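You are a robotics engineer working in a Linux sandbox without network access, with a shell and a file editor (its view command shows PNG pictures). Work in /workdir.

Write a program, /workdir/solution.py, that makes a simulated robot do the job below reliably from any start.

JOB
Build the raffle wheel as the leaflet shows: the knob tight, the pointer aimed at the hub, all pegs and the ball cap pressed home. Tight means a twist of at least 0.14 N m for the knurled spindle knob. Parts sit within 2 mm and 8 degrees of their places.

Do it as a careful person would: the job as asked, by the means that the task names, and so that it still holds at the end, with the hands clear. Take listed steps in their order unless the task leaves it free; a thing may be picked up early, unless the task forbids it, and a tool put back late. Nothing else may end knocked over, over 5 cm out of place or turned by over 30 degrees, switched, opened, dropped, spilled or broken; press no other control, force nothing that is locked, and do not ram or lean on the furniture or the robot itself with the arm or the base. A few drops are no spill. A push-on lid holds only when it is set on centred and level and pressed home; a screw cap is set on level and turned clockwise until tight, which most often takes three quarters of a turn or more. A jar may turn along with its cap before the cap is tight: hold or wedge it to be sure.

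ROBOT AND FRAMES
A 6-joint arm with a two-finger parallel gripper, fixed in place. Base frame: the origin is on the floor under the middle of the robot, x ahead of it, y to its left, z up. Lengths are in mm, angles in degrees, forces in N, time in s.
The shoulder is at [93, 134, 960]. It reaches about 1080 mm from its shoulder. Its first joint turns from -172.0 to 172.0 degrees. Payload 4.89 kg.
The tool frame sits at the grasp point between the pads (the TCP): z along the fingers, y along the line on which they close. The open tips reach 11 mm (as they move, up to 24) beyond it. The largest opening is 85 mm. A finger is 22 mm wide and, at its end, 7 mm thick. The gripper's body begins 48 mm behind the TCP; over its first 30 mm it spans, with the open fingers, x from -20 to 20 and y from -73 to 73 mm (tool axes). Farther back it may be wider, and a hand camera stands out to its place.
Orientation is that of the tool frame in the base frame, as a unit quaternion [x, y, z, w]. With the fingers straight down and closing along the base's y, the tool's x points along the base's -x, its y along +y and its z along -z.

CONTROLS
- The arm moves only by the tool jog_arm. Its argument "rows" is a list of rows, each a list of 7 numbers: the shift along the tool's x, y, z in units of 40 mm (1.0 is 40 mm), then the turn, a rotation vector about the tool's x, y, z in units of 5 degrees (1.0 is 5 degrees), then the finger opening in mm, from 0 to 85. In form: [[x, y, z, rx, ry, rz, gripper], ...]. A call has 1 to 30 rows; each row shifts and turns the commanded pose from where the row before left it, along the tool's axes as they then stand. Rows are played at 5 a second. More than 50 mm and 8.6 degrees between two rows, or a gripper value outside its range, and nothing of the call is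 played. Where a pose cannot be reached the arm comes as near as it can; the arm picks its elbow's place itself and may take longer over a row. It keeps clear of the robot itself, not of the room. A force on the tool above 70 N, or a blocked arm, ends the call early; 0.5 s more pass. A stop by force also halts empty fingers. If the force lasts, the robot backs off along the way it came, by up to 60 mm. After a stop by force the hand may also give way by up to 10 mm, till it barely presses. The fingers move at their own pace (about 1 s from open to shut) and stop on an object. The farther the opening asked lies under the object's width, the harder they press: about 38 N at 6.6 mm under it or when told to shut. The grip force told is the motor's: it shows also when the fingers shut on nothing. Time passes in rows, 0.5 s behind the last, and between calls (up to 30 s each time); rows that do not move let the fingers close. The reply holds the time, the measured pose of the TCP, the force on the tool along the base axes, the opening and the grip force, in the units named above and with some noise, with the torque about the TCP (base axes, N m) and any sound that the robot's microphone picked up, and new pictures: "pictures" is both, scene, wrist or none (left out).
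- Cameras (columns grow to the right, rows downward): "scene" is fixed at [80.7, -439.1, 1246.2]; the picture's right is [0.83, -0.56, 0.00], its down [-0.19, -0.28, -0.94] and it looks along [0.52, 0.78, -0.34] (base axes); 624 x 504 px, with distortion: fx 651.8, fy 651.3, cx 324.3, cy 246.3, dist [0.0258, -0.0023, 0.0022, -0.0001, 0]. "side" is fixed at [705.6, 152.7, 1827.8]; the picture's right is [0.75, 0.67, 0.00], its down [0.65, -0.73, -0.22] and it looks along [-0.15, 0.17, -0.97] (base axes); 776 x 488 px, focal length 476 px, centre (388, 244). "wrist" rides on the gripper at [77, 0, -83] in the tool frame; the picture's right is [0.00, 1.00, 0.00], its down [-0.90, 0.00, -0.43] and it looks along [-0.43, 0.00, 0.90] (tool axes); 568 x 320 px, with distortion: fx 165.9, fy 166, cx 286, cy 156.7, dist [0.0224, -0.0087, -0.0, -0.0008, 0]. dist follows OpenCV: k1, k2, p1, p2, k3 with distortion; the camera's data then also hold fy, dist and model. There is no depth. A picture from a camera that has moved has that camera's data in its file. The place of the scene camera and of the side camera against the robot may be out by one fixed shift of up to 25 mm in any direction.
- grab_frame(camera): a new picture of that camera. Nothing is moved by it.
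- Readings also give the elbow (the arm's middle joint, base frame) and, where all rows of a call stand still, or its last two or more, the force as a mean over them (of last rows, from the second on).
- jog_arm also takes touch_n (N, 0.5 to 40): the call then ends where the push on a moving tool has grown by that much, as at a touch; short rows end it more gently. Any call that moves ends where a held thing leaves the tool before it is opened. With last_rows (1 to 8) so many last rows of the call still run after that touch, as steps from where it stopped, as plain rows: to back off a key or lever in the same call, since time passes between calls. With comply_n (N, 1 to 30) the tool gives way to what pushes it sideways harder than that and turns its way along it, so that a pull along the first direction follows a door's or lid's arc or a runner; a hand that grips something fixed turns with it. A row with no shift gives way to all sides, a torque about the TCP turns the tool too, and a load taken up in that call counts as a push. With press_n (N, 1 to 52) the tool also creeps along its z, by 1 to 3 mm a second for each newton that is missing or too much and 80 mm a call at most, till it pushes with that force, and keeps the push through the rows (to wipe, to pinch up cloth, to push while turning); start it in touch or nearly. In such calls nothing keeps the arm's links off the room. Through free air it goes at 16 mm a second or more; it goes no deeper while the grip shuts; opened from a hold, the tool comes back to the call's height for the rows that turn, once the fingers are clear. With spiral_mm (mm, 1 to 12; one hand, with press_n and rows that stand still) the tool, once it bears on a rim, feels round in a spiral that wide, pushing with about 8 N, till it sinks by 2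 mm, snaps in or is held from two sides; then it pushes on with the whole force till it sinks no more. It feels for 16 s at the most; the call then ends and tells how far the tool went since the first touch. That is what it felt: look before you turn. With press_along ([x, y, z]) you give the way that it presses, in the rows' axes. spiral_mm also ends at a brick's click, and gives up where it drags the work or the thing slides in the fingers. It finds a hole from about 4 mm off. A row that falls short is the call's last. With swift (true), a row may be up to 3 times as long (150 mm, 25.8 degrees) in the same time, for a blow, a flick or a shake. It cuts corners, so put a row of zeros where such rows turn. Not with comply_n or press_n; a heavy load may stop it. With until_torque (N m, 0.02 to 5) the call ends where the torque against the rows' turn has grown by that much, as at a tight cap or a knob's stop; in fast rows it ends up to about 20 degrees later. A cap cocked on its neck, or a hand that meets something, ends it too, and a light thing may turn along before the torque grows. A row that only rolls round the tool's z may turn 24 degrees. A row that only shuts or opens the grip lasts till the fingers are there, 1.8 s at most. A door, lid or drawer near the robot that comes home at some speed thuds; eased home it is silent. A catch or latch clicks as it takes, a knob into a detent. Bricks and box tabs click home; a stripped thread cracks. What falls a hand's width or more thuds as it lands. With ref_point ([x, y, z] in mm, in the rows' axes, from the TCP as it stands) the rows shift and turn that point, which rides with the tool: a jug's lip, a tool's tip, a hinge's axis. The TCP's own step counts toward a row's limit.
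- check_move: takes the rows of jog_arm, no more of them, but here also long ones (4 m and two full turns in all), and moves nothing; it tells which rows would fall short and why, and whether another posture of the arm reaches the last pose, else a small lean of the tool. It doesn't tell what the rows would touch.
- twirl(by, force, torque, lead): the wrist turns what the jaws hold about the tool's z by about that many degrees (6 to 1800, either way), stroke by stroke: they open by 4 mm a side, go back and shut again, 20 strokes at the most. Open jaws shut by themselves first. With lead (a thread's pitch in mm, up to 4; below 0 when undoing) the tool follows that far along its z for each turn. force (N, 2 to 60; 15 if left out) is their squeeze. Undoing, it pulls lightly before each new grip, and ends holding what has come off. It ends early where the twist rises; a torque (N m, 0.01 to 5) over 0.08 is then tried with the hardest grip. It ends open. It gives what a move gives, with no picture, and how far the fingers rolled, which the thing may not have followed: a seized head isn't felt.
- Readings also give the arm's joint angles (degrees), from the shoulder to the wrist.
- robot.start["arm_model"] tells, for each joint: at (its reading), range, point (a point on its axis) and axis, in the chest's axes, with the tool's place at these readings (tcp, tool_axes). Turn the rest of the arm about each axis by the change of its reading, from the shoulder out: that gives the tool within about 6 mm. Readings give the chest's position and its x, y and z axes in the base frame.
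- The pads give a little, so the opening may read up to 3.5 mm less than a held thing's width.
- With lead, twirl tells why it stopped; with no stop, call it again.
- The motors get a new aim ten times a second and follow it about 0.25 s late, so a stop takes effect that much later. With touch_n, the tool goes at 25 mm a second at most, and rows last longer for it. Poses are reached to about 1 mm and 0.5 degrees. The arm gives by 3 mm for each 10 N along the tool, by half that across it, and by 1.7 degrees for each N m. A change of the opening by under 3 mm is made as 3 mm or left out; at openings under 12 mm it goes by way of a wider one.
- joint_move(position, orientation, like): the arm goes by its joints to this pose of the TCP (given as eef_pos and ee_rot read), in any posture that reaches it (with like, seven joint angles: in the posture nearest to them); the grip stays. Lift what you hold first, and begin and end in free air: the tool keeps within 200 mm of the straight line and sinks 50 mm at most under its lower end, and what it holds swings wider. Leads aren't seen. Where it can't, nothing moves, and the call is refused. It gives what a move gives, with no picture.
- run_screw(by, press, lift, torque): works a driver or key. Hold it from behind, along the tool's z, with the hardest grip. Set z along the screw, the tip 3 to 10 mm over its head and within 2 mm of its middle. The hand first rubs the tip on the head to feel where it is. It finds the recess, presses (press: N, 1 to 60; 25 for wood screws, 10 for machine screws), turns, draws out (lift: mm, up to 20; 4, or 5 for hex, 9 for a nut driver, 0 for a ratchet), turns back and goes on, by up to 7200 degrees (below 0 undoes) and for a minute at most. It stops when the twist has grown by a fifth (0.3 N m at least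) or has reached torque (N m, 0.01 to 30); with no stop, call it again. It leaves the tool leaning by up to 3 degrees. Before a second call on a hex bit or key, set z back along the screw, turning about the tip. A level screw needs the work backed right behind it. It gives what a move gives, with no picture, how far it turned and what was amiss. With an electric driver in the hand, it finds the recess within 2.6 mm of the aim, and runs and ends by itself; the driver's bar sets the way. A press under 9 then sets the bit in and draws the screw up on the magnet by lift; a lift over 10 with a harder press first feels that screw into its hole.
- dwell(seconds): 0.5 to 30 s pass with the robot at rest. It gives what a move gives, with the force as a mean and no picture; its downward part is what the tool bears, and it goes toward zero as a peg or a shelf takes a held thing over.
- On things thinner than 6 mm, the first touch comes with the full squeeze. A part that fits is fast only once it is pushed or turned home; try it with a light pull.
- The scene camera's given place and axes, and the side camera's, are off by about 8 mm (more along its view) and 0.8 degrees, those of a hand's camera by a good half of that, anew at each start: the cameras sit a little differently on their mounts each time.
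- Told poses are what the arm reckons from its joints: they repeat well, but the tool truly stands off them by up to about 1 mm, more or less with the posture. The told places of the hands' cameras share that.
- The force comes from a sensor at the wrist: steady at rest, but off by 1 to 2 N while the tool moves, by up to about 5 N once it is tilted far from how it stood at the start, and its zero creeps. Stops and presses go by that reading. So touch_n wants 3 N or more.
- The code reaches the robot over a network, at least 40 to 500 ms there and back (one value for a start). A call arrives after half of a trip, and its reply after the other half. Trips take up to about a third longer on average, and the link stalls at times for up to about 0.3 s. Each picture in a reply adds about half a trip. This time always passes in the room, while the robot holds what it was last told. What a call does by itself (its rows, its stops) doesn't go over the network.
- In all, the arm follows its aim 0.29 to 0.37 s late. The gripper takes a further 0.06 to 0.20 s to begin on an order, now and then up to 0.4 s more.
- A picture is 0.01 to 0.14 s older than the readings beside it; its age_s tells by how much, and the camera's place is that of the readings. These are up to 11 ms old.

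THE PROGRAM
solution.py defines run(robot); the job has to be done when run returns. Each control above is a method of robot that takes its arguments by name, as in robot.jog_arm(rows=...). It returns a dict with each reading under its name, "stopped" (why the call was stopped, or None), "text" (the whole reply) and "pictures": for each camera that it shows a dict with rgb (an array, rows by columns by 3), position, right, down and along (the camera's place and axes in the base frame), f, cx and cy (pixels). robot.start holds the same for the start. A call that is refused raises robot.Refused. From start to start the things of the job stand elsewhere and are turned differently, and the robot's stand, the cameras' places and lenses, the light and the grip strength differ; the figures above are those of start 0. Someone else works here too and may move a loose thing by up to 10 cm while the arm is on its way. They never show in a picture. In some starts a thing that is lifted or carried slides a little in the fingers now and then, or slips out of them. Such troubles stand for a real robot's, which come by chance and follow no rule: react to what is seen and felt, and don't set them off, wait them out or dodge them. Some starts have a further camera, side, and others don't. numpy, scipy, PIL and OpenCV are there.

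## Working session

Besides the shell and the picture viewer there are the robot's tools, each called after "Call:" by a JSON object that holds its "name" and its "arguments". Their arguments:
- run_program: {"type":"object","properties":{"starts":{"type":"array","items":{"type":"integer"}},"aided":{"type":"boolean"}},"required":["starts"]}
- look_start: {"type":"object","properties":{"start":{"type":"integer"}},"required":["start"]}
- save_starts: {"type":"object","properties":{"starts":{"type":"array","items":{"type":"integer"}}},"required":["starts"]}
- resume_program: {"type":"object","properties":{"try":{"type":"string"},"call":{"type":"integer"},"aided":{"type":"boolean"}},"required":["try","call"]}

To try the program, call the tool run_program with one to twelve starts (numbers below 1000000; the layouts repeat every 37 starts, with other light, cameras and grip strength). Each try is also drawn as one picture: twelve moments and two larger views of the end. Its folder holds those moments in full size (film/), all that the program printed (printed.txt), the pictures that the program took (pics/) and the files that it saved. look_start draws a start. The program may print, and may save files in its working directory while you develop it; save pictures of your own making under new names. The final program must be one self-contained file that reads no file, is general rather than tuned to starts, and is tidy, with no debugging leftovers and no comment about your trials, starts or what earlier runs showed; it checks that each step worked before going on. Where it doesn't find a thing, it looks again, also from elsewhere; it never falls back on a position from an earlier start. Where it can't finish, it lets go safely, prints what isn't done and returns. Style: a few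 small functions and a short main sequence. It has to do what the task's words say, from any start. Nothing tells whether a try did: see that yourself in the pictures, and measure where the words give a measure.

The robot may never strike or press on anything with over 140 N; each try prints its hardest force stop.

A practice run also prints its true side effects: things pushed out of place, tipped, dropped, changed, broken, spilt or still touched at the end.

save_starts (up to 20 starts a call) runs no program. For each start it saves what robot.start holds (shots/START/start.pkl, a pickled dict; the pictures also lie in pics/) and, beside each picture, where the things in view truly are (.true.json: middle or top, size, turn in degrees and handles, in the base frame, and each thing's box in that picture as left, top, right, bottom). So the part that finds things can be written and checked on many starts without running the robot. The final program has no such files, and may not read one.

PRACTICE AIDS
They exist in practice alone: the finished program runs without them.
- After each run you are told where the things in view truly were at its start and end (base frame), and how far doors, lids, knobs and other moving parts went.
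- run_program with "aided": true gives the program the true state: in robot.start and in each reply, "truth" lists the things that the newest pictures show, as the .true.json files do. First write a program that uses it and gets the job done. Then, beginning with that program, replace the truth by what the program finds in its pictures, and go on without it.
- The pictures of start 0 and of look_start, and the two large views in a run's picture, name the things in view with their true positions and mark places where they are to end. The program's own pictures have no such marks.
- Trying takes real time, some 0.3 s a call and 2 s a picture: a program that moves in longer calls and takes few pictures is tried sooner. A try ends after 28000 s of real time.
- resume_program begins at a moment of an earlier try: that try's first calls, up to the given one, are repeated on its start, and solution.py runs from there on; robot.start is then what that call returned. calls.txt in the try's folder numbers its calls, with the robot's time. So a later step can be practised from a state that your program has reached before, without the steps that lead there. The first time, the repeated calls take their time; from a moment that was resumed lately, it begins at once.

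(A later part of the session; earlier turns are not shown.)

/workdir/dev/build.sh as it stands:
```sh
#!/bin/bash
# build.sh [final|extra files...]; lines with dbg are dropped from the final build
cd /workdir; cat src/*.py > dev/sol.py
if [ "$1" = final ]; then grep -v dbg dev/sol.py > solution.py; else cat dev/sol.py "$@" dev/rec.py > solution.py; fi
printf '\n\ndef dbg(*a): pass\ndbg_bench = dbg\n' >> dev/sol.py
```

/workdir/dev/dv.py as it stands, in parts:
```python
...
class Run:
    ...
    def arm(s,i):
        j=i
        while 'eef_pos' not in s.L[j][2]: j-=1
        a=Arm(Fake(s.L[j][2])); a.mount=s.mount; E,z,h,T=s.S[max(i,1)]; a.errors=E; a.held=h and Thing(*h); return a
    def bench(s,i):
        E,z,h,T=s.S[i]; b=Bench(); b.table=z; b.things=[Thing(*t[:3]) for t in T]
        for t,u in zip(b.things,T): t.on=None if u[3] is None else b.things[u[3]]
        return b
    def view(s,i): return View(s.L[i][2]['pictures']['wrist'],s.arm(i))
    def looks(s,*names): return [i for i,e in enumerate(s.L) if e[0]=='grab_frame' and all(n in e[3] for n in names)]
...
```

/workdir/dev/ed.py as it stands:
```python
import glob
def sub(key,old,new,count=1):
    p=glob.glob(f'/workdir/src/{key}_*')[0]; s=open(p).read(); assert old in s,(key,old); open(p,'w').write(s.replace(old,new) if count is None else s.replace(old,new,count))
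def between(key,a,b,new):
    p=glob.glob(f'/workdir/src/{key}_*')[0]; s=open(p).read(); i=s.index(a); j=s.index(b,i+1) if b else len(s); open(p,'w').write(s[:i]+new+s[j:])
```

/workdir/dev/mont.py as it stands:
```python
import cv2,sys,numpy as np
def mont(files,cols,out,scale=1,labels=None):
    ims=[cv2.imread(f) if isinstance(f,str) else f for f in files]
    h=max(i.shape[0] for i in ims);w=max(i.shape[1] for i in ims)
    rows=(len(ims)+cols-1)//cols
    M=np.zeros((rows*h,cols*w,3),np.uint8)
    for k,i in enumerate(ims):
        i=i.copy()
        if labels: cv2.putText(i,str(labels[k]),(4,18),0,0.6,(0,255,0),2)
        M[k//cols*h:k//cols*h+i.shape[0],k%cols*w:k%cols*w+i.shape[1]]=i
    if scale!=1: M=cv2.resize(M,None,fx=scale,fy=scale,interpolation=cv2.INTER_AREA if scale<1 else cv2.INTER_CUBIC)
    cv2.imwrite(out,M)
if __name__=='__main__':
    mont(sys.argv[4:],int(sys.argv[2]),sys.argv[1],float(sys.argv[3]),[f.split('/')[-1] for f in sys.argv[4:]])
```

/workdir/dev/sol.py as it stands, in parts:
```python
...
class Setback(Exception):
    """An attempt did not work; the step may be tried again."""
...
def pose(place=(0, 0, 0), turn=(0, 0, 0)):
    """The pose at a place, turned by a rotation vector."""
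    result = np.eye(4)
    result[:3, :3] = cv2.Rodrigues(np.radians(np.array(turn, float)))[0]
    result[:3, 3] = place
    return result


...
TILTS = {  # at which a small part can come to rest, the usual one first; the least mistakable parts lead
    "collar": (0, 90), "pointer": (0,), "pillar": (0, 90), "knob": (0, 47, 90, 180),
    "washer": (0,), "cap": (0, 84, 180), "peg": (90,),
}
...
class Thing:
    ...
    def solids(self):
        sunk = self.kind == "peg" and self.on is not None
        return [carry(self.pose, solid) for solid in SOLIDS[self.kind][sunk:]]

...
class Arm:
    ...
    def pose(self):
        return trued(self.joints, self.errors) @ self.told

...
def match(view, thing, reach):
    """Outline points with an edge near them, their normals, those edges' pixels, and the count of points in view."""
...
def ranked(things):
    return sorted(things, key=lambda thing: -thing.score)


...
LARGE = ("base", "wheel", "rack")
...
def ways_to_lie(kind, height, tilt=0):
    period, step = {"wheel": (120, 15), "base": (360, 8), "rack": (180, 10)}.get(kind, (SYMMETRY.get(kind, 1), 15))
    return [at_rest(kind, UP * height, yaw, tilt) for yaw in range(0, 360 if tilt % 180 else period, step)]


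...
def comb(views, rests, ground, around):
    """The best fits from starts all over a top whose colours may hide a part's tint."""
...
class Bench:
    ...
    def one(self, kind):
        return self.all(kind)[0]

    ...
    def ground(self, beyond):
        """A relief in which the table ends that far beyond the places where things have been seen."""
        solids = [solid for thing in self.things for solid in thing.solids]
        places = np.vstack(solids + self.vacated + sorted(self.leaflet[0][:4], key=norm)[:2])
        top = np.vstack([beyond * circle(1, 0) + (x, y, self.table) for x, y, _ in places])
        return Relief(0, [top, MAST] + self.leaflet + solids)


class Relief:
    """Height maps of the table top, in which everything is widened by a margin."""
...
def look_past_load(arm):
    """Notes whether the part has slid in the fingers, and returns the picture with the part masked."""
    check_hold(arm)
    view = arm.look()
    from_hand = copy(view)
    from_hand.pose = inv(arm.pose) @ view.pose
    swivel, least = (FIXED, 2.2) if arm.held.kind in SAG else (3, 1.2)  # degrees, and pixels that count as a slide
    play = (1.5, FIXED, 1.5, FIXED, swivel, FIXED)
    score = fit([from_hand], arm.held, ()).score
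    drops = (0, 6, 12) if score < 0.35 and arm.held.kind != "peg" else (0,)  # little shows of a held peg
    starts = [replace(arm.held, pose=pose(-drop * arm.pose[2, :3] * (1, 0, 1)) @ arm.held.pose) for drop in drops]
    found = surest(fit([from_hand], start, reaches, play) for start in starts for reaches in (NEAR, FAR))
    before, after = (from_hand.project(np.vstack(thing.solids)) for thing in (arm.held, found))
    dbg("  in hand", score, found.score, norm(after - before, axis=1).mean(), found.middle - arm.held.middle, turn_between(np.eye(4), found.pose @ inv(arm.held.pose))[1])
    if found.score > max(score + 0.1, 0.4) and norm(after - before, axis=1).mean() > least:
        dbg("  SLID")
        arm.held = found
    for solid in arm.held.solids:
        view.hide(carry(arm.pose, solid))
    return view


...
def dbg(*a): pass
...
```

View /tmp/a.png

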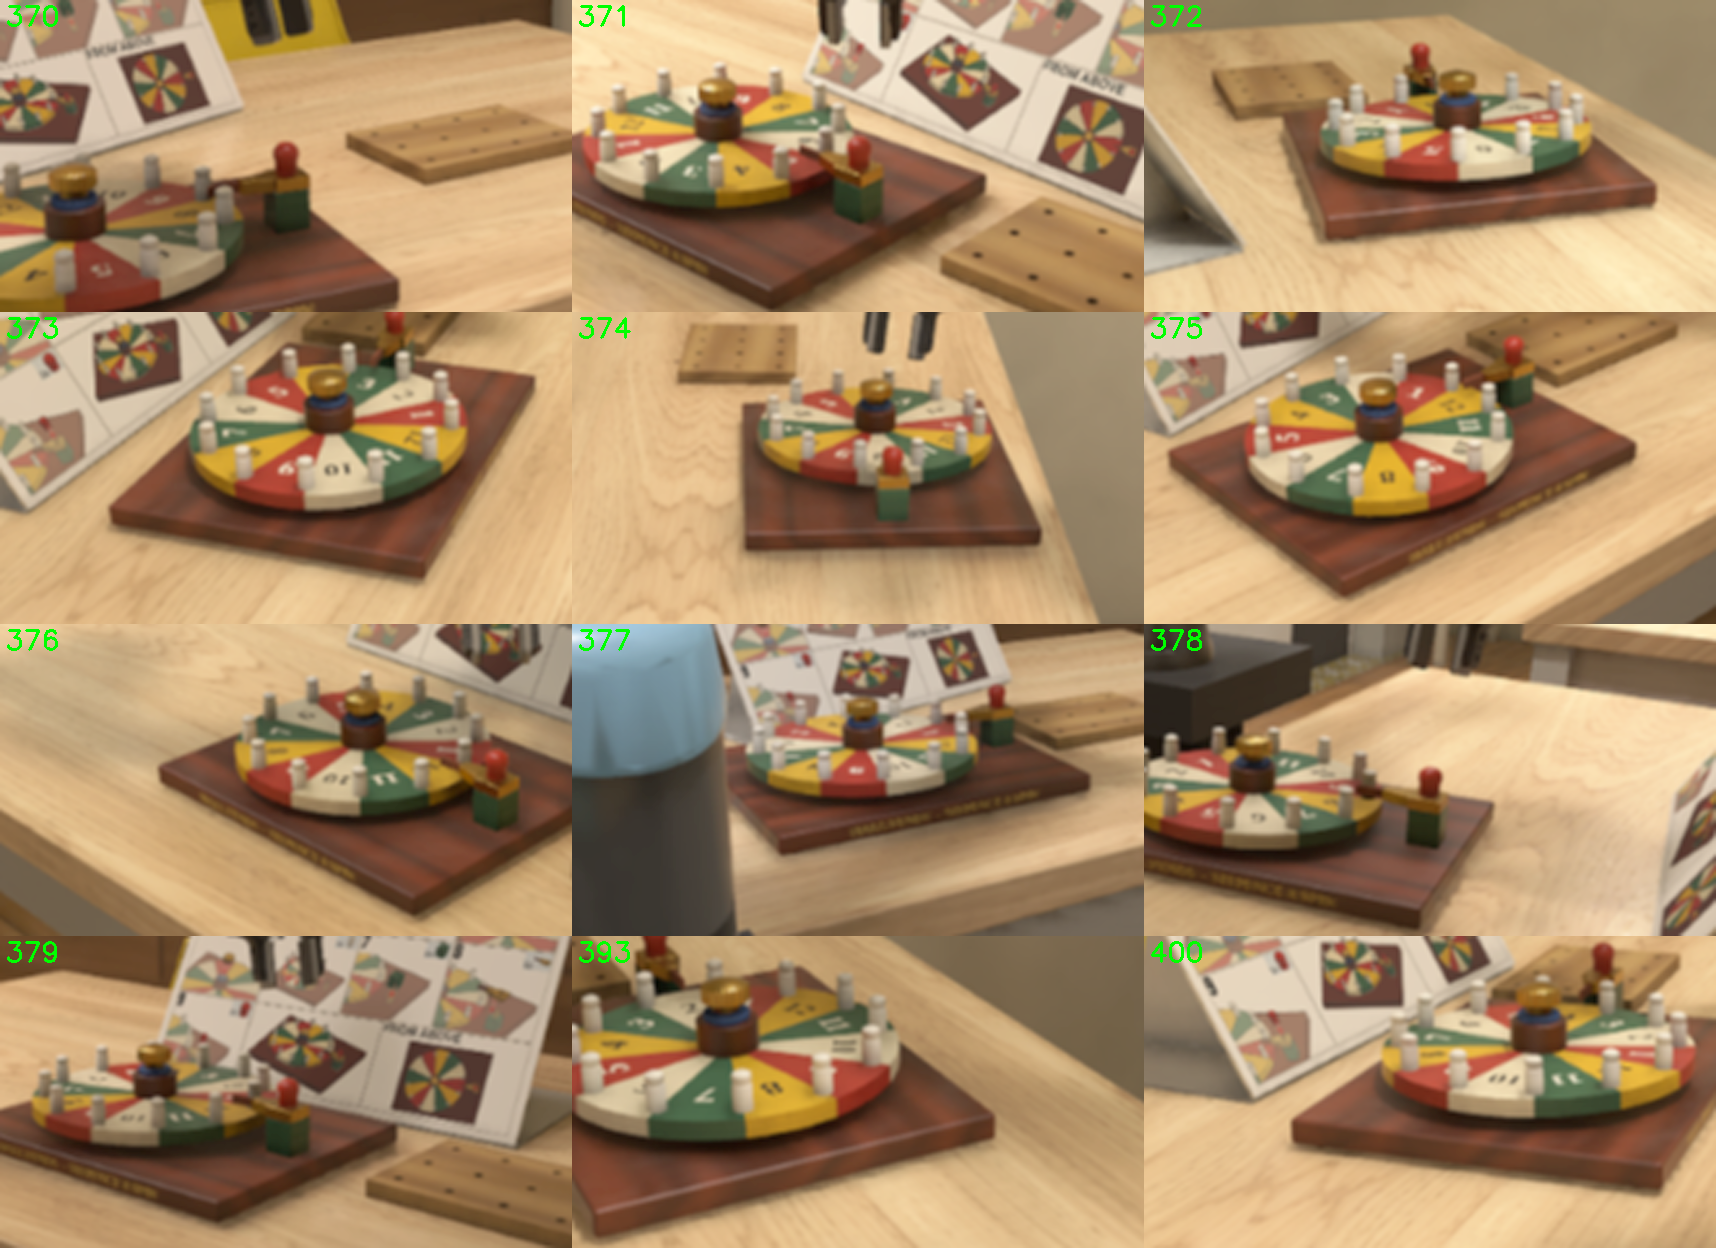

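```bash
cd /workdir; sed -n 103,142p runs/041_start373/dbg.txt | cut -c1-200; sed -n 130,246p src/g_survey.py
```

```text
[235 444] knob [ 266.06 -349.13  760.24] False cost 13.92
[237 448]   refresh knob 0.91 [-0.41 -0.22 -0.  ] [-0.  0.  0.]
[239 450]   refresh knob 0.89 [ 0.04  0.29 -0.08] [-0.  0.  0.]
[242 456]   grip 29.3 [0.6, 0.4, 0.8] [-0.21 -0.14  0.5 ]
[244 458]   in hand 0.49 0.78 0.76 [-0.6   0.   -0.16] 0.75
[246 463]   in hand 0.23 0.77 1.64 [-1.94  0.    4.24] -1.18
[246 463]   SLID
[246 463]   pin 0.7 [-0.51 -0.6  -0.  ] base 0.54 [-1.89 -2.01 -0.  ]
[249 466]   in hand 0.71 0.75 0.08 [ 0.17  0.   -0.29] -0.34
[252 470]    aimed [-0.11 -0.22 12.97]
[253 472]    slide 5 9.37 [-0.1, 1.4, -0.1]
[253 472]    try -0.16 -0.19 True [-0.31  0.48  9.37] [-0.1, 1.4, -0.1]
[254 495]    twirl the grip shut on nothing [-0.  -0.2 -2.6]
[254 495] SETBACK the knob did not get tight
[272 518] base [0.72]
[278 534] base [0.58 0.52]
[278 534] ends [1.533162171686552, 0.5907256717885736]
[278 534] threaded knob 0.46 -0.33 [ 0.27 -1.17 -5.73]
[278 534] wheel [0.86]
[278 534] rack [0.67]
[294 556] standing wheel [0.16 0.18 0.21 0.22 0.23 0.23 0.23 0.23 0.24 0.25 0.26 0.33]
[294 556] standing wheel [0.16 0.21 0.21 0.21 0.21 0.22 0.22 0.22 0.25 0.26 0.28 0.29]
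[294 556] standing wheel [0.2  0.21 0.23 0.23 0.24 0.24 0.25 0.26 0.26 0.28 0.29 0.3 ]
[294 556] standing rack [-0.18 -0.12 -0.06  0.77  0.81  0.82  0.82  0.83  0.84  0.84  0.85  0.86]
[294 556] pointer 1 [0.77 0.37 0.33]
[294 556] pillar 1 [0.86]
[294 556] knob 1 [0.49 0.42 0.39]
[300 587]  examine knob 0.49 [ 356.4  -333.29  763.63] []
[306 599]  examine knob 0.42 [ 344.58 -326.19  763.63] []
[312 610]  examine knob 0.18 [ 299.83 -996.63  763.63] []
[312 610] cap 1 [0.97]
[312 610] peg 3 [0.72 0.7  0.69 0.6 ]
[318 633]  examine peg 0.72 [ 419.45 -580.05  756.24] [(0.64, -0.0)]
[324 645]  examine peg 0.7 [ 397.8  -472.3   756.24] [(0.71, 0.0)]
[330 656]  examine peg 0.69 [ 251.23 -413.03  756.24] [(0.69, 0.0)]
[330 656] comb [0.56 0.53 0.53 0.52]
[336 701]  examine knob 0.56 [ 592.53 -691.53  805.51] [(0.44, 0.7)]
[343 722]  examine knob 0.53 [ 712.02 -685.29  784.04] [(0.45, 0.7)]
[349 736]  examine knob 0.53 [ 553.7  -693.05  807.09] [(0.42, -0.0), (0.53, -0.0)]
[349 736] knob [ 556.91 -694.59  807.09] True cost inf

def standing_pegs(views, holder, holes):
    """The peg that best fits the pictures, for each hole."""
    pegs = []
    for hole in holes:
        peg = Thing("peg", holder.pose @ pose(hole - SHANK * UP), on=holder)
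        near = nearest_views(views, peg.middle)
        peg = fit(near, peg, (2, 1.5), SLIDING)
        pegs.append(replace(peg, score=peg.score - 0.3 * (holder.kind == "rack" and stands_out(near, peg) < 0.1)))
    dbg("standing", holder.kind, np.sort([peg.score for peg in pegs]))
    return pegs


def note_threaded_part(bench, views, kind):
    """A part that slipped from the fingers may have fallen onto its pin, and even home."""
    base = bench.one("base")
    home = base.pose @ pose(SEATS[kind])
    part = surest(fit(views, Thing(kind, raised(home, height)), NEAR, (1, 1, 5, FIXED, FIXED, 5))
                  for height in range(0, 50, 4))
    dbg("threaded", kind, part.score, stands_out(views, part), (part.pose - home)[:3, 3])
    if part.score > 0.55 and (kind in LARGE or stands_out(views, part) > 0.1) and apart(part.pose, home) < 4:
        is_home = part.foot < home[2, 3] + 2 and kind not in ("knob", "cap")
        bench.things = [thing for thing in bench.things if thing.kind != kind]
        bench.things.append(replace(part, pose=home, on=base) if is_home else part)


def note_pegs(bench, views, pegs_in):
    """Notes the pegs in the rack, those that were pressed into the wheel, and any that stands proud of it."""
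    wheel, pegs_due = bench.one("wheel"), bench.steps_left()[0] == "peg"
    home, *higher = (standing_pegs(views, wheel, WHEEL_HOLES + UP * height) for height in (0, SHANK / 2, SHANK))
    holes = sorted(zip(home, map(surest, zip(*higher))), key=lambda pegs: pegs[1].score - 2 * pegs[0].score)
    bench.things += [peg for peg, _ in holes[:pegs_in]]
    bench.things += [replace(proud, on=None) for _, proud in holes[pegs_in:] if pegs_due and proud.score > 0.47]
    bench.things += [peg for peg in standing_pegs(views, bench.one("rack"), RACK_HOLES) if peg.score > 0.33]


def hide_others(bench, view, thing):
    """Masks what stands higher than a thing's foot and nearer to the camera, or on it."""
    eye = view.pose[:3, 3]
    for other in bench.things:
        if other.on is thing or other not in (thing, thing.on) and norm(other.middle - eye) < norm(thing.middle - eye):
            for solid in other.solids:
                if solid[:, 2].max() > thing.solids[0][:, 2].max() - 3:
                    view.hide(solid)
    return view


def measure(bench, views, thing, freedom=RESTING):
    views = [hide_others(bench, view, thing) for view in views]
    return surest(fit(views, thing, reaches, freedom) for reaches in (NEAR, FAR))


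def examine(arm, bench, thing):
    """What a doubtful find turns out to be from close by; it may be a part that has toppled."""
    def merit(part):  # the upright knob's outline also fits one that is upside down, but not the other way round
        return part.score + 0.1 * (part.kind == "knob" and part.upside_down)

    views, ground = views_round(arm, bench, thing.middle, 3, 180), bench.relief()
    found = [measure(bench, deepcopy(views), thing)] if thing.foot > bench.table + 10 else []
    for tilt in TILTS[thing.kind]:
        found += find(views, ways_to_lie(thing.kind, thing.foot, tilt), ground, thing.middle, 40, 1, 7)
    dbg(" examine", thing.kind, thing.score, thing.middle, [(round(part.score, 2), round(part.pose[2, 2], 1)) for part in found])
    found += [replace(part, score=fit(views, part, NEAR, ROCKING).score) for part in found]
    found = [part for part in found if ground.height(part.middle, 0) < part.middle[2]]
    return max(found, key=merit, default=replace(thing, score=0))


def note_finds(arm, bench, found, sure=1.0):
    """Lists the best finds of a missing part, examining those that score less than sure; returns the doubtful ones."""
    def is_new(part):
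        known = bench.things + mistaken
        return bench.missing(part.kind) and all(norm(part.middle - other.middle) > 11 for other in known)

    mistaken, doubtful = [], []
    for guess in ranked(found):
        if is_new(guess) and len(mistaken) < 3:
            part = guess if guess.score > sure else examine(arm, bench, guess)
            if is_new(part):
                (bench.things if part.score > 0.54 else doubtful).append(part)
            if part not in bench.things:
                mistaken.append(guess)
    return doubtful


def note_loose_parts(arm, bench, views, fallen):
    """Looks on the table for the parts not accounted for; one kind may have fallen over."""
    ground, middle = bench.ground(250), bench.one("base").middle
    for kind in filter(bench.missing, TILTS):
        tilts, most = TILTS[kind] if kind == fallen else TILTS[kind][:1], 4 + 2 * bench.missing(kind)
        found = [part for tilt in tilts
                 for part in find(views, ways_to_lie(kind, bench.table, tilt), ground, middle, 750, most)]
        dbg(kind, bench.missing(kind), np.sort([t.score for t in found])[::-1][:bench.missing(kind) + 2])
        note_finds(arm, bench, found, 1 if tilts[-1] else 0.62)  # from afar, a lying part's ends look alike


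def hunt(arm, bench, views, kind):
    """Searches on for a part: on base, wheel and rack, and then from close by all over the table."""
    ground, rack, found = bench.ground(250), bench.one("rack"), []
    for top, tilt in product(map(bench.one, LARGE), TILTS[kind]):
        found += comb(views, ways_to_lie(kind, top.solids[0][:, 2].max(), tilt), ground, top.middle)
    dbg("comb", np.sort([t.score for t in found])[::-1][:4])
    doubtful = note_finds(arm, bench, [part for part in found if part.score > 0.45])
    places = level_grid((*rack.middle[:2] + CHANCE.uniform(-90, 90, 2), bench.table), 900, 180).reshape(-1, 3)
    places = places[np.abs(bench.ground(50).height(places, 0) - bench.table) < 3]
    for place in sorted(places, key=lambda place: -norm(place - rack.middle)):
        if bench.missing(kind):
            close = views_round(arm, bench, place, 2)
            found = [part for tilt in TILTS[kind]
                     for part in find(close, ways_to_lie(kind, bench.table, tilt), ground, place, 240, 3, 7)]
            dbg("hunt", place, np.sort([t.score for t in found])[::-1][:4])
            doubtful += note_finds(arm, bench, [part for part in found if part.score > 0.45])
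    for part in ranked(doubtful):  # as a last resort the fingers tell
        if part.score > 0.4 and not bench.loose(kind) and not bench.tries_at(part.middle):
            bench.things.append(part)
            bench.tried.append(part.middle)
```

```bash
cd /workdir; sed -n 1,140p src/e_spot.py; python - <<'E'
import glob,re
for f in sorted(glob.glob('/workdir/runs/0[2-4]*_start*/dbg.txt')):
    L=open(f).read().split('\n'); cur=None; out=[]
    for i,l in enumerate(L):
        m=re.match(r'\[\d+ \d+\] (\w+) \[.*cost',l)
        if m: cur=m.group(1)
        if cur=='knob' and 'SLID' in l:
            nxt=[x.split('] ',1)[1].strip()[:60] for x in L[i:i+16] if 'twirl' in x or 'SETBACK' in x or ' try ' in x]
            print(f.split('/')[-2],L[i-1].split('hand')[1],nxt)
E
```

```text
# ---------------------------------------------------------------- finding things

TINTS = {  # weights of log(red / green), log(green / blue) and log(green) that set each kind off against the table
    "wheel": (1, 0, 0), "base": (0.5, -0.5, -0.3), "rack": (0, 1, -0.3),
    "collar": (-0.5, 1, 0), "knob": (-0.5, 1, 0), "pointer": (-0.5, 1, 0),
    "washer": (-0.3, -0.5, 0), "pillar": (-1, 0, 0), "cap": (0.5, 0, 0), "peg": (-1.5, -1.5, 0),
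}
LARGE = ("base", "wheel", "rack")
LEAFLET_TOP = 270


def shades(rgb):
    return np.log(np.maximum(rgb, 0) + 8) @ np.float32([[1, 0, 0], [-1, 1, 1], [0, -1, 0]])


def stencils(thing, cell):
    """Masks from above, about the thing's middle, of where its tint should be and where not."""
    middle, border = thing.middle, 4
    size = int(np.abs(np.vstack(thing.solids) - middle)[:, :2].max() / cell) + border + 2
    inside = np.zeros((2 * size + 1, 2 * size + 1), np.float32)
    for solid in thing.solids:
        cv2.fillConvexPoly(inside, cv2.convexHull(((solid - middle)[:, :2] / cell + size).round().astype(np.int32)), 1)
    ring = cv2.dilate(inside, cv2.getStructuringElement(cv2.MORPH_ELLIPSE, (2 * border + 1,) * 2)) - inside
    local = np.moveaxis(carry(inv(thing.pose), level_grid(middle, size * cell, cell)), 2, 0)
    if thing.kind == "wheel":  # red sectors against green ones
        wave = np.cos(np.radians(3 * heading(local)))
        return inside * (wave > 0.8), inside * (wave < -0.8)
    bare = norm(local[:2], axis=0) > 115 if thing.kind == "base" else 1  # the wheel may be on it
    return cv2.erode(inside, None) * bare, ring


def tint_map(views, kind, grid):
    """The tint that most pictures agree on at each point of a grid, and where enough of them show it."""
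    tints = np.sort([np.where(seen, shades(rgb) @ np.float32(TINTS[kind]), np.inf)
                     for rgb, seen in (view.from_above(grid) for view in views)], axis=0)
    count = np.isfinite(tints).sum(0)
    seen = count >= (2 if len(views) > 3 else 1)
    return np.where(seen, np.take_along_axis(tints, (count[None] - 1) // 2, 0)[0], 0), seen


def spot(views, rests, ground, around, reach, most):
    """For each patch of a kind's tint near a point, a few guesses at how the thing rests there."""
    kind, foot = rests[0].kind, rests[0].foot
    cell = 5 if kind in LARGE else 2
    grid = level_grid((*around[:2], min(rests[0].middle[2], foot + 14)), reach, cell)
    tint, seen = tint_map(views, kind, grid)
    tint = cv2.medianBlur(tint, 5) if kind in LARGE else tint
    free = np.abs(ground.height(grid, 0) - foot) < 3
    seen &= free | (kind not in LARGE)
    layers, contrasts = np.dstack([seen, seen * tint, seen * tint ** 2]), []
    for rest in rests:
        sums = [cv2.filter2D(layers, -1, mask / mask.sum(), borderType=0) for mask in stencils(rest, cell)]
        share, mean, power = np.moveaxis(sums, 3, 0)
        mean, power = mean / np.maximum(share, 0.05), power / np.maximum(share, 0.05)
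        contrasts.append((mean[0] - mean[1]) / np.sqrt(np.abs(power - mean ** 2).sum(0) + 0.02) * share.min(0))
    contrasts = np.array(contrasts) * free * (norm(grid - SHOULDER, axis=2) < 1130)
    groups = np.array_split(range(len(rests)), min(len(rests), 3))
    for _ in range(most):
        best = contrasts.max(0)
        if best.max() < (1 if kind in ("base", "wheel") else 0.6):
            return
        near = norm(grid - grid[best == best.max()][0], axis=2) < 4 * cell ** 2
        guesses = []
        for group in groups:
            local = contrasts[:, near][group]
            which, where = np.unravel_index(local.argmax(), local.shape)
            guesses.append(rests[group[which]].over(grid[near][where]))
        contrasts[:, near] = 0
        yield guesses


def stands_out(views, thing):
    """By how much the thing has more of its tint than what lies round it."""
    body, gains = max(thing.solids, key=lambda solid: np.ptp(solid, axis=0).prod()), []
    for view in views:
        rim = cv2.convexHull(view.project(body).astype(np.float32))[:, 0]
        inner, outer = (rim.mean(0) + share * (rim - rim.mean(0)) for share in (0.7, 1.4))
        if sample(view.clear, inner).mean() > 0.8:
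            gains.append(np.median(shades(sample(view.rgb, inner)), 0) - np.median(shades(sample(view.rgb, outer)), 0))
    return np.median(gains, 0) @ TINTS[thing.kind] if gains else 0


def ways_to_lie(kind, height, tilt=0):
    period, step = {"wheel": (120, 15), "base": (360, 8), "rack": (180, 10)}.get(kind, (SYMMETRY.get(kind, 1), 15))
    return [at_rest(kind, UP * height, yaw, tilt) for yaw in range(0, 360 if tilt % 180 else period, step)]


def nearest_views(views, point):
    def distance(view):
        hidden = 1 - sample(view.clear, view.project(point + circle(15, 0))).mean()
        return norm(view.pose[:3, 3] - point) + 1000 * hidden

    return sorted(views, key=distance)[:5]


def find(views, rests, ground, around, reach, most, spread=0):
    """Things that lie near a point in one of the given ways; the fits also start that spread off each patch."""
    found, shifts = [], level_grid((0, 0, 0), spread, spread or 1).reshape(-1, 3)
    for guesses in spot(views, rests, ground, around, reach, most):
        near = nearest_views(views, guesses[0].middle)
        starts = [replace(guess, pose=pose(shift) @ guess.pose) for guess in guesses for shift in shifts]
        thing = surest(fit(near, start, (5, *NEAR)) for start in starts)
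        if thing.kind in LARGE or stands_out(near, thing) > 0.1:
            found.append(thing)
    return found


def comb(views, rests, ground, around):
    """The best fits from starts all over a top whose colours may hide a part's tint."""
    places, rough = level_grid(around, 200, 12).reshape(-1, 3), []
    for place in places[np.abs(ground.height(places, 0) - rests[0].foot) < 3]:
        near = nearest_views(views, place)[:3]
        rough += [fit(near, rest.over(place), (5, 3)) for rest in rests[::3]]
    return [fit(nearest_views(views, thing.middle), thing) for thing in ranked(rough)[:30]]


def find_leaning_wheel(views, table, around):
    """Fits of a wheel that may lean on something; their extra freedom is taken off the score."""
    fits, slants = [], [level(yaw=yaw)[:3, 0] * tilt for yaw in range(0, 360, 45) for tilt in (8, 22, 36)]
    for guesses in spot(views, ways_to_lie("wheel", table + 30), Relief(table + 30, []), around, 750, 2):
        for guess, slant in product(guesses, slants):
            start = replace(guess, pose=about(guess.middle, np.r_[0, 0, 0, slant]) @ guess.pose)
            fits.append(fit(nearest_views(views, guess.middle), start, (12, *FAR), (20, 20, 20, 10, 10, 20)))
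    return [replace(wheel, score=wheel.score - 0.05) for wheel in fits]


def features(view):
    grey = cv2.normalize(np.log(view.rgb.mean(2) + 8), None, 0, 255, cv2.NORM_MINMAX).astype(np.uint8)
    keys, looks = cv2.SIFT_create(contrastThreshold=0.02).detectAndCompute(grey, view.clear.astype(np.uint8))
    return view.pose[:3, 3], view.rays([key.pt for key in keys] + [(0, 0)]), looks


def point_cloud(views):
    """The places of features that show in two pictures."""
    points, marked = [np.zeros(3)], [found for found in map(features, views) if len(found[1]) > 5]
    for (eye, rays, looks), (other_eye, other_rays, other_looks) in combinations(marked, 2):
        for best, second in cv2.BFMatcher().knnMatch(looks, other_looks, 2):
            if best.distance < 0.85 * second.distance and norm(other_eye - eye) > 50:
                pair = np.column_stack([rays[best.queryIdx], -other_rays[best.trainIdx]])
                depths = np.linalg.lstsq(pair, other_eye - eye, rcond=None)[0]
020_start155  0.1 0.76 1.75 [1.35 0.   0.45] -0.55 ['SETBACK the base is not where it was']
020_start155  0.24 0.69 1.9 [0.57 0.   1.81] 4.24 ['SETBACK the base is not where it was']
020_start155  0.21 0.76 1.43 [1.19 0.   0.22] -1.47 ['SETBACK the base is not where it was']
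020_start162  0.24 0.75 1.36 [0.52 0.   1.13] 2.45 ['SETBACK the base is not where it was']
020_start162  0.22 0.7 2.9 [1.4  0.   2.07] 4.58 ['SETBACK the base is not where it was']
020_start162  0.11 0.67 4.15 [ 1.92 -0.    3.05] 6.22 ['try -0.35 0.37 True [ 0.14 -0.05  5.56] [-0.3, -1.3, -16.3]', 'twirl the grip shut on nothing 13.48', 'twirl the jaws are shut, and hold nothing 13.48', 'twirl the jaws are shut, and hold nothing 13.48', 'twirl the jaws are shut, and hold nothing 13.48', 'twirl the jaws are shut, and hold nothing 13.48', 'twirl the jaws are shut, and hold nothing 13.48', 'SETBACK the knob did not get tight']
020_start162  0.53 0.71 1.23 [0.3  0.   1.32] 4.87 ['try -0.35 0.37 True [ 0.14 -0.05  5.56] [-0.3, -1.3, -16.3]', 'twirl the grip shut on nothing 13.48', 'twirl the jaws are shut, and hold nothing 13.48', 'twirl the jaws are shut, and hold nothing 13.48', 'twirl the jaws are shut, and hold nothing 13.48', 'twirl the jaws are shut, and hold nothing 13.48', 'twirl the jaws are shut, and hold nothing 13.48', 'SETBACK the knob did not get tight']
020_start162  0.11 0.56 4.19 [ 2.22 -0.    2.59] 3.6 ['SETBACK the base is not where it was']
020_start178  0.09 0.76 1.41 [0.98 0.   0.4 ] -0.6 ['SETBACK the base is not where it was']
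020_start178  0.1 0.76 1.61 [1.33 0.   0.17] -1.48 ['SETBACK the base is not where it was']
020_start178  0.45 0.72 1.35 [-0.13 -0.    1.78] 5.18 ['SETBACK the base is not where it was']
020_start178  0.24 0.81 1.23 [0.83 0.   0.37] -1.15 ['SETBACK the base is not where it was']
033_start301  0.29 0.64 1.86 [0.33 0.   1.89] 3.45 ['try 0.1 0.7 True [-0.14 -0.23  8.91] [-0.3, 1.8, -5.0]', 'twirl None', 'twirl None', 'twirl None', 'twirl the grip shut on nothing', 'SETBACK the knob did not get tight']
033_start304  0.45 0.78 1.23 [-1.37  0.    0.42] 2.74 ['try 0.12 -0.17 True [-0.56  0.45  7.76] [-0.1, -0.3, -0.5]', 'twirl None', 'twirl None', 'twirl the twist at the wrist rose to the torque asked for']
033_start315  0.17 0.76 1.53 [-1.11 -0.   -0.26] 0.46 ['try 0.44 0.56 True [-0.06 -0.1   8.28] [0.5, -0.9, 0.2]', 'twirl None', 'twirl None', 'twirl the twist at the wrist rose to the torque asked for']
036_start342  0.21 0.59 2.04 [-2.18  0.    0.91] 7.35 ['try 0.76 0.34 True [ 0.25 -0.02  9.32] [-0.5, 0.8, -0.6]', 'twirl the grip shut on nothing [ 0.4  1.1 -2.4]', 'SETBACK the knob did not get tight']
041_start370  0.15 0.73 2.92 [-0.78  0.    4.7 ] -1.51 ['try 0.6 -0.49 True [0.04 0.36 7.64] [0.6, 0.7, -1.1]', 'twirl None [-0.3  0.5 -0.8]', 'twirl None [-0.3   0.31 -3.8 ]', 'twirl None [-0.4   0.71 -6.4 ]', 'twirl the twist at the wrist rose to the torque asked for [-']
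041_start373  0.23 0.77 1.64 [-1.94  0.    4.24] -1.18 ['try -0.16 -0.19 True [-0.31  0.48  9.37] [-0.1, 1.4, -0.1]', 'twirl the grip shut on nothing [-0.  -0.2 -2.6]', 'SETBACK the knob did not get tight']
041_start379  0.16 0.82 2.87 [-1.08 -0.    5.12] -0.39 ['try 0.47 -0.35 True [ 0.73 -0.32  6.61] [0.2, 0.0, -0.8]', 'twirl None [-0.5 -0.2 -1.7]', 'twirl None [ 0.   0.  -4.2]', 'twirl the twist at the wrist rose to the torque asked for [-']
```

```bash
cd /workdir; cat dev/dv.py; python - <<'E'
import glob,re
rows=[]
for f in sorted(glob.glob('/workdir/runs/0[3-4]*_start*/dbg.txt')+glob.glob('/workdir/runs/02[3-9]*_start*/dbg.txt')):
    L=open(f).read().split('\n'); cur=None; slid=0
    for i,l in enumerate(L):
        m=re.match(r'\[\d+ \d+\] (\w+) \[.*cost',l)
        if m: cur=m.group(1); slid=0
        if cur=='knob' and 'SLID' in l: slid=1
        if cur=='knob' and ' try ' in l:
            h=float(re.search(r'\[([^\]]*)\] \[',l.split('try')[1]).group(1).split()[2])
            tw=[]
            for x in L[i+1:i+9]:
                if 'twirl' not in x: break
                tw.append(x)
            ok=('True' in l, len(tw), 'torque' in tw[-1] if tw else None)
            rows.append((h,slid,ok,f.split('/')[-2]))
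rows.sort()
import collections
print(len(rows), collections.Counter((round(h*2)/2,ok[2]) for h,s,ok,f in rows))
for r in rows:
    if r[0]>8.5 or r[0]<6.8 or not r[2][2] or r[1]: print(r)
E
```

```text
import sys,pickle,glob,json; sys.path.insert(0,'/workdir/dev')
from sol import *
import sol
from mont import mont
np.set_printoptions(suppress=True,linewidth=200,precision=2)
MOUNT=pose((76.9,0,-83.03),(-20,-20,88.37))
class Fake:
    def __init__(s,start):
        T=pose(start['eef_pos'],Rotation.from_quat(start['ee_rot']).as_rotvec(degrees=True))@MOUNT
        s.start={**start,'pictures':{**start.get('pictures',{}),'wrist':dict(rgb=np.zeros((9,9,3)),f=1,cx=0,cy=0,position=T[:3,3],right=T[:3,0],down=T[:3,1],along=T[:3,2])}}
class Real:
    def __init__(s,start): s.start=start
def mkview(pic,reply,errors=np.zeros(10)):
    a=Arm(Fake(reply)); a.errors=np.array(errors,float); v=View(pic,a); v.tool=a.pose; return v
def start(n): return pickle.load(open(f'/workdir/shots/{n}/start.pkl','rb'))
def truth(n):
    out={}
    for f in glob.glob(f'/workdir/shots/{n%37}/pics/*.true.json'):
        for t in json.load(open(f))['things']: out[(t['name'],tuple(t['centre']))]=t
    return list(out.values())
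def rec(run,n):
    f=open(f'/workdir/runs/{run:03d}_start{n}/rec.pkl','rb'); out=[]
    while True:
        try: e=pickle.load(f)
        except Exception: return out
        for p in e[2]['pictures'].values(): p['rgb']=cv2.imdecode(p['rgb'],1)
        out.append(e)
def startno(run): return int(glob.glob(f'/workdir/runs/{run:03d}_*')[0].split('start')[-1])
def show(v,things=(),box=None,k=2,mask=True,pad=12):
    pts=[v.project(outline(v,t)[0]) for t in things]
    if isinstance(box,str):
        uv=np.vstack(pts); c=(uv.min(0)+uv.max(0))/2; r=(uv.max(0)-uv.min(0)).max()/2+pad; box=[*(c-r),*(c+r)]; k=k/(2*r)
    if box is None: box=[0,0,*v.rgb.shape[1::-1]]
    im=v.rgb[...,::-1].copy()
    if mask: im[...,0]+=(1-v.clear)*60
    M=np.array([[k,0,-box[0]*k],[0,k,-box[1]*k]],float)
    im=cv2.warpAffine(im,M,(int(round((box[2]-box[0])*k)),int(round((box[3]-box[1])*k))),flags=cv2.INTER_CUBIC).clip(0,255).astype(np.uint8)
    for t,uv in zip(things,pts):
        uv=(uv-box[:2])*k
        for p in uv.clip(-9,9999): cv2.circle(im,tuple(np.round(p).astype(int).tolist()),1 if k>3 else 0,(255,255,0),-1)
        if len(uv): cv2.putText(im,f'{t.kind[:3]}{t.score*100:.0f}',tuple(uv.max(0).clip(-99,9999).astype(int).tolist()),0,.4,(255,0,0),1)
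    return im
S11=(3,8,11,12,15,18,20,21,24,30,33,36)
def views11(n):
    E,z=pickle.load(open('/workdir/dev/cal11.pkl','rb'))[n]; L=rec(11,n); V=[]
    for i,e in enumerate(L):
        if e[0]=='grab_frame': V.append(mkview(e[2]['pictures']['wrist'],L[i-1][2],E)); V[-1].truth=e[2]['truth']
    return V,z+.5
KIND={'raffle wheel base':'base','brass thrust collar':'collar','number wheel':'wheel','blue fibre washer':'washer','green pillar':'pillar','brass pointer':'pointer','knurled spindle knob':'knob','wheel peg':'peg'}
def true_thing(t,dz=0):
    k=KIND.get(t['name'],'cap'); c=np.array(t['centre'],float); T=level([*c[:2],t['foot_top_z'][0]+dz],t['yaw'])
    if k=='base': T=T@pose((-25,0,0))
    if k=='pointer': T=T@pose((11.5,0,0))
    if k=='peg' and t['tilt']>45: T=T@pose((16.5,0,6),(0,-90,0))
    return Thing(k,T)
def load(run,n):
    E,z,leaf,things=pickle.load(open(f'/workdir/runs/{run:03d}_start{n}/bench.pkl','rb')); L=rec(run,n); V=[]; last=L[0][2]
    for i,e in enumerate(L):
        if e[0]=='grab_frame': v=mkview(e[2]['pictures']['wrist'],last,E); v.truth=e[2].get('truth'); v.stack=e[3]; v.i=i; V.append(v)
        else: last=e[2]
    return V,z,leaf,[Thing(*t[:2]) for t in things]
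class Run:
    "a recorded run: state(i) is what the program believed when it made call i"
    def __init__(s,run,n):
        s.L=rec(run,n); s.mount=Arm(Real(s.L[0][2])).mount if run>17 and s.L[0][2].get('time_s')==0 else MOUNT; s.S={}; s.n=n; f=open(f'/workdir/runs/{run:03d}_start{n}/state.pkl','rb')
        while True:
            try: e=pickle.load(f); s.S[e[0]]=e[1:]
            except Exception: break
    def arm(s,i):
        j=i
        while 'eef_pos' not in s.L[j][2]: j-=1
        a=Arm(Fake(s.L[j][2])); a.mount=s.mount; E,z,h,T=s.S[max(i,1)]; a.errors=E; a.held=h and Thing(*h); return a
    def bench(s,i):
        E,z,h,T=s.S[i]; b=Bench(); b.table=z; b.things=[Thing(*t[:3]) for t in T]
        for t,u in zip(b.things,T): t.on=None if u[3] is None else b.things[u[3]]
        return b
    def view(s,i): return View(s.L[i][2]['pictures']['wrist'],s.arm(i))
    def looks(s,*names): return [i for i,e in enumerate(s.L) if e[0]=='grab_frame' and all(n in e[3] for n in names)]
    def true(s,i,kind,near):
        return min((t for t in s.L[i][2]['truth'] if KIND.get(t['name'],'cap')==kind),key=lambda t:norm(np.array(t['centre'])-near),default=None)
def runs(run): return sorted(int(d.split('start')[-1]) for d in glob.glob(f'/workdir/runs/{run:03d}_*'))
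def profile(v,T,r,z0,z1,k=12,step=2,gamma=1):
    "picture laid on the plane through T's z axis that faces the camera"
    z=T[:3,2]; x=unit(np.cross(z,T[:3,3]-v.pose[:3,3])); Z,X=np.meshgrid(np.arange(z1,z0,-1/k),np.arange(-r,r,1/k),indexing='ij')
    im=sample(v.rgb,v.project(T[:3,3]+Z[...,None]*z+X[...,None]*x)).clip(0,255); im=np.ascontiguousarray((255*(im/255)**gamma).astype(np.uint8)[...,::-1])
    for h in range(int(np.ceil(z0/step))*step,z1,step):
        y=int((z1-h)*k); cv2.putText(im,str(h),(0,y+4),0,.38,(255,0,0))
        for u in range(-int(r/step)*step+step,r,step): im[y-1:y+1,int((u+r)*k)-1:int((u+r)*k)+1]=(255,0,0) if u else (0,0,255)
    return im
124 Counter({(8.5, True): 51, (8.0, True): 49, (9.0, True): 7, (7.5, True): 4, (6.5, True): 2, (9.5, False): 2, (10.0, False): 2, (10.5, None): 2, (8.5, False): 1, (9.0, False): 1, (9.5, True): 1, (10.0, None): 1, (11.5, None): 1})
(6.61, 1, (True, 3, True), '041_start379')
(6.69, 0, (True, 3, True), '024_start230')
(7.64, 1, (True, 4, True), '041_start370')
(7.76, 1, (True, 3, True), '033_start304')
(8.28, 1, (True, 3, True), '033_start315')
(8.4, 0, (True, 3, False), '033_start316')
(8.52, 0, (True, 3, True), '036_start348')
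(8.52, 0, (True, 3, True), '036_start351')
(8.52, 0, (True, 3, True), '041_start375')
(8.53, 0, (True, 3, True), '024_start225')
(8.53, 0, (True, 3, True), '031_start263')
(8.55, 0, (True, 3, True), '034_start327')
(8.56, 0, (True, 3, True), '030_start251')
(8.56, 0, (True, 3, True), '030_start255')
(8.57, 0, (True, 3, True), '023_start210')
(8.57, 0, (True, 3, True), '031_start266')
(8.57, 0, (True, 3, True), '035_start336')
(8.59, 0, (True, 3, True), '038_start361')
(8.61, 0, (True, 3, True), '041_start393')
(8.62, 0, (True, 3, True), '024_start229')
(8.63, 0, (True, 3, True), '038_start364')
(8.64, 0, (True, 3, True), '031_start288')
(8.65, 0, (True, 3, True), '030_start254')
(8.72, 0, (True, 3, True), '041_start372')
(8.78, 0, (True, 3, True), '034_start324')
(8.84, 0, (True, 3, True), '038_start365')
(8.9, 0, (True, 4, True), '036_start341')
(8.91, 1, (True, 4, False), '033_start301')
(8.95, 0, (True, 3, True), '031_start289')
(9.0, 0, (True, 3, True), '023_start206')
(9.08, 0, (True, 4, True), '023_start212')
(9.08, 0, (True, 4, True), '031_start290')
(9.32, 1, (True, 1, False), '036_start342')
(9.33, 0, (True, 3, True), '033_start317')
(9.37, 1, (True, 1, False), '041_start373')
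(9.87, 0, (True, 1, False), '034_start321')
(9.97, 0, (True, 1, False), '034_start321')
(10.07, 0, (False, 0, None), '034_start321')
(10.37, 0, (False, 0, None), '034_start321')
(10.47, 0, (False, 0, None), '034_start321')
(11.33, 0, (False, 0, None), '033_start301')
```

```bash
cd /workdir; python - <<'E'
import sys; sys.path.insert(0,'dev')
from ed import *
sub('g','''    ground, rack, found = bench.ground(250), bench.one("rack"), []
    for top, tilt in product(map(bench.one, LARGE), TILTS[kind]):
        found += comb(views, ways_to_lie(kind, top.solids[0][:, 2].max(), tilt), ground, top.middle)
''','''    ground, rack, found = bench.ground(250), bench.one("rack"), []
    tops = Relief(0, [solid for thing in bench.things for solid in thing.solids])  # not the leaflet, with its pictures
    for top, tilt in product(map(bench.one, LARGE), TILTS[kind]):
        found += comb(views, ways_to_lie(kind, top.solids[0][:, 2].max(), tilt), tops, top.middle)
''')
sub('i','''        dbg("  SLID")
        arm.held = found
''','''        dbg("  SLID")
        slide, arm.held = norm(found.middle - arm.held.middle), found
        if found.kind == "knob" and slide > 1.8:
            raise Setback("the knob has slid too far in the fingers to be screwed on")
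''')
E
dev/build.sh; cat > /tmp/cb.py <<'E'
import sys,time; sys.path.insert(0,'/workdir/dev')
from dv import *
R=Run(41,373)
a,z=map(int,sys.argv[1:3])
idx=[i for i in R.looks('survey') if a<i<=z and 'examine' not in R.L[i][3]]
idx=[i for i in range(a,z+1) if R.L[i][0]=='grab_frame']
V=[R.view(i) for i in idx]; b=R.bench(z+1); kind='knob'
tops = Relief(0, [solid for thing in b.things for solid in thing.solids]); found=[]; t=time.time()
for top, tilt in product(map(b.one, LARGE), TILTS[kind]):
    found += comb(V, ways_to_lie(kind, top.solids[0][:, 2].max(), tilt), tops, top.middle)
print(len(V),time.time()-t)
for p in ranked(found)[:8]: print(round(p.score,2),p.middle,round(p.pose[2,2],1))
E
(python /tmp/cb.py 256 294 > /tmp/o1 2>&1 &); python /tmp/cb.py 351 389; sleep 5; cat /tmp/o1; grep -n "comb" runs/041_start373/dbg.txt
```

```text
19 140.32181572914124
0.51 [ 580.61 -477.13  807.09] -0.0
0.49 [ 594.01 -475.    805.5 ] 0.7
0.48 [ 579.46 -484.84  805.5 ] 0.7
0.48 [ 580.29 -479.24  805.5 ] 0.7
0.48 [ 584.4  -472.95  807.09] 0.0
0.47 [ 592.84 -473.88  805.5 ] 0.7
0.47 [ 591.69 -484.86  805.5 ] 0.7
0.46 [ 580.36 -477.88  807.09] -0.0
19 136.88508105278015
0.49 [ 583.87 -482.79  805.51] 0.7
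0.49 [ 602.17 -476.02  807.09] 0.0
0.49 [ 583.97 -482.68  805.51] 0.7
0.47 [ 594.37 -496.87  807.09] -0.0
0.46 [ 581.53 -484.14  807.09] 0.0
0.46 [ 583.66 -485.15  807.09] -0.0
0.46 [ 593.34 -475.53  805.51] 0.7
0.46 [ 589.81 -486.76  807.09] 0.0
138:[330 656] comb [0.56 0.53 0.53 0.52]
167:[426 915] comb [0.58 0.58 0.55 0.55]
197:[526 1166] comb [0.54 0.53 0.53 0.51]
224:[609 1389] comb [0.53 0.52 0.52 0.51]
260:[739 1737] comb [0.55 0.54 0.53 0.53]
```

```bash
cd /workdir; dev/build.sh final; cp solution.py dev/final_042.py; rm -rf dev/src_042; cp -r src dev/src_042; awk 'length>120' solution.py | wc -l; grep -c dbg solution.py; wc -l solution.py; python -m pyflakes solution.py 2>&1 | head; python -c "import ast;ast.parse(open('solution.py').read())"; grep -n "open(\|pickle\|truth\|print(" solution.py; diff dev/final_037.py solution.py
```

```text
0
0
1631 solution.py
python3.13: No module named pyflakes
1610:        print(f"Could not lay the part down: {setback}")
1627:            print(f"Setback: {setback}")
1631:    print(f"Not done: {', '.join(bench.steps_left())}" if bench.steps_left() else "The raffle wheel is built.")
1035a1036
>     tops = Relief(0, [solid for thing in bench.things for solid in thing.solids])  # not the leaflet, with its pictures
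1037c1038
<         found += comb(views, ways_to_lie(kind, top.solids[0][:, 2].max(), tilt), ground, top.middle)
---
>         found += comb(views, ways_to_lie(kind, top.solids[0][:, 2].max(), tilt), tops, top.middle)
1139c1140
<     cost, joints = relief.cost(tools, width + min(SLACKS), 70)
---
>     cost, joints = relief.cost(tools, width + min(SLACKS), 80)
1287c1288
<         raise Setback(f"there was no room to grip the {part.kind}")
---
>         raise NoWay(f"there was no room to grip the {part.kind}")
1297c1298,1302
<     take_hold(arm, bench, part, plan)
---
>     """Lifts a part if the hand can get to it, and tells whether it did."""
>     try:
>         take_hold(arm, bench, part, plan)
>     except NoWay:
>         return False
1303a1309
>     return True
1350c1356,1358
<         arm.held = found
---
>         slide, arm.held = norm(found.middle - arm.held.middle), found
>         if found.kind == "knob" and slide > 1.8:
>             raise Setback("the knob has slid too far in the fingers to be screwed on")
1579,1580c1587
<         if plan.cost < np.inf:
<             pick_up(arm, bench, part, plan)
---
>         if pick_up(arm, bench, part, plan):
1583,1584c1590
<         if plan.cost < np.inf:
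<             pick_up(arm, bench, part, plan)
---
>         if pick_up(arm, bench, part, plan):
```

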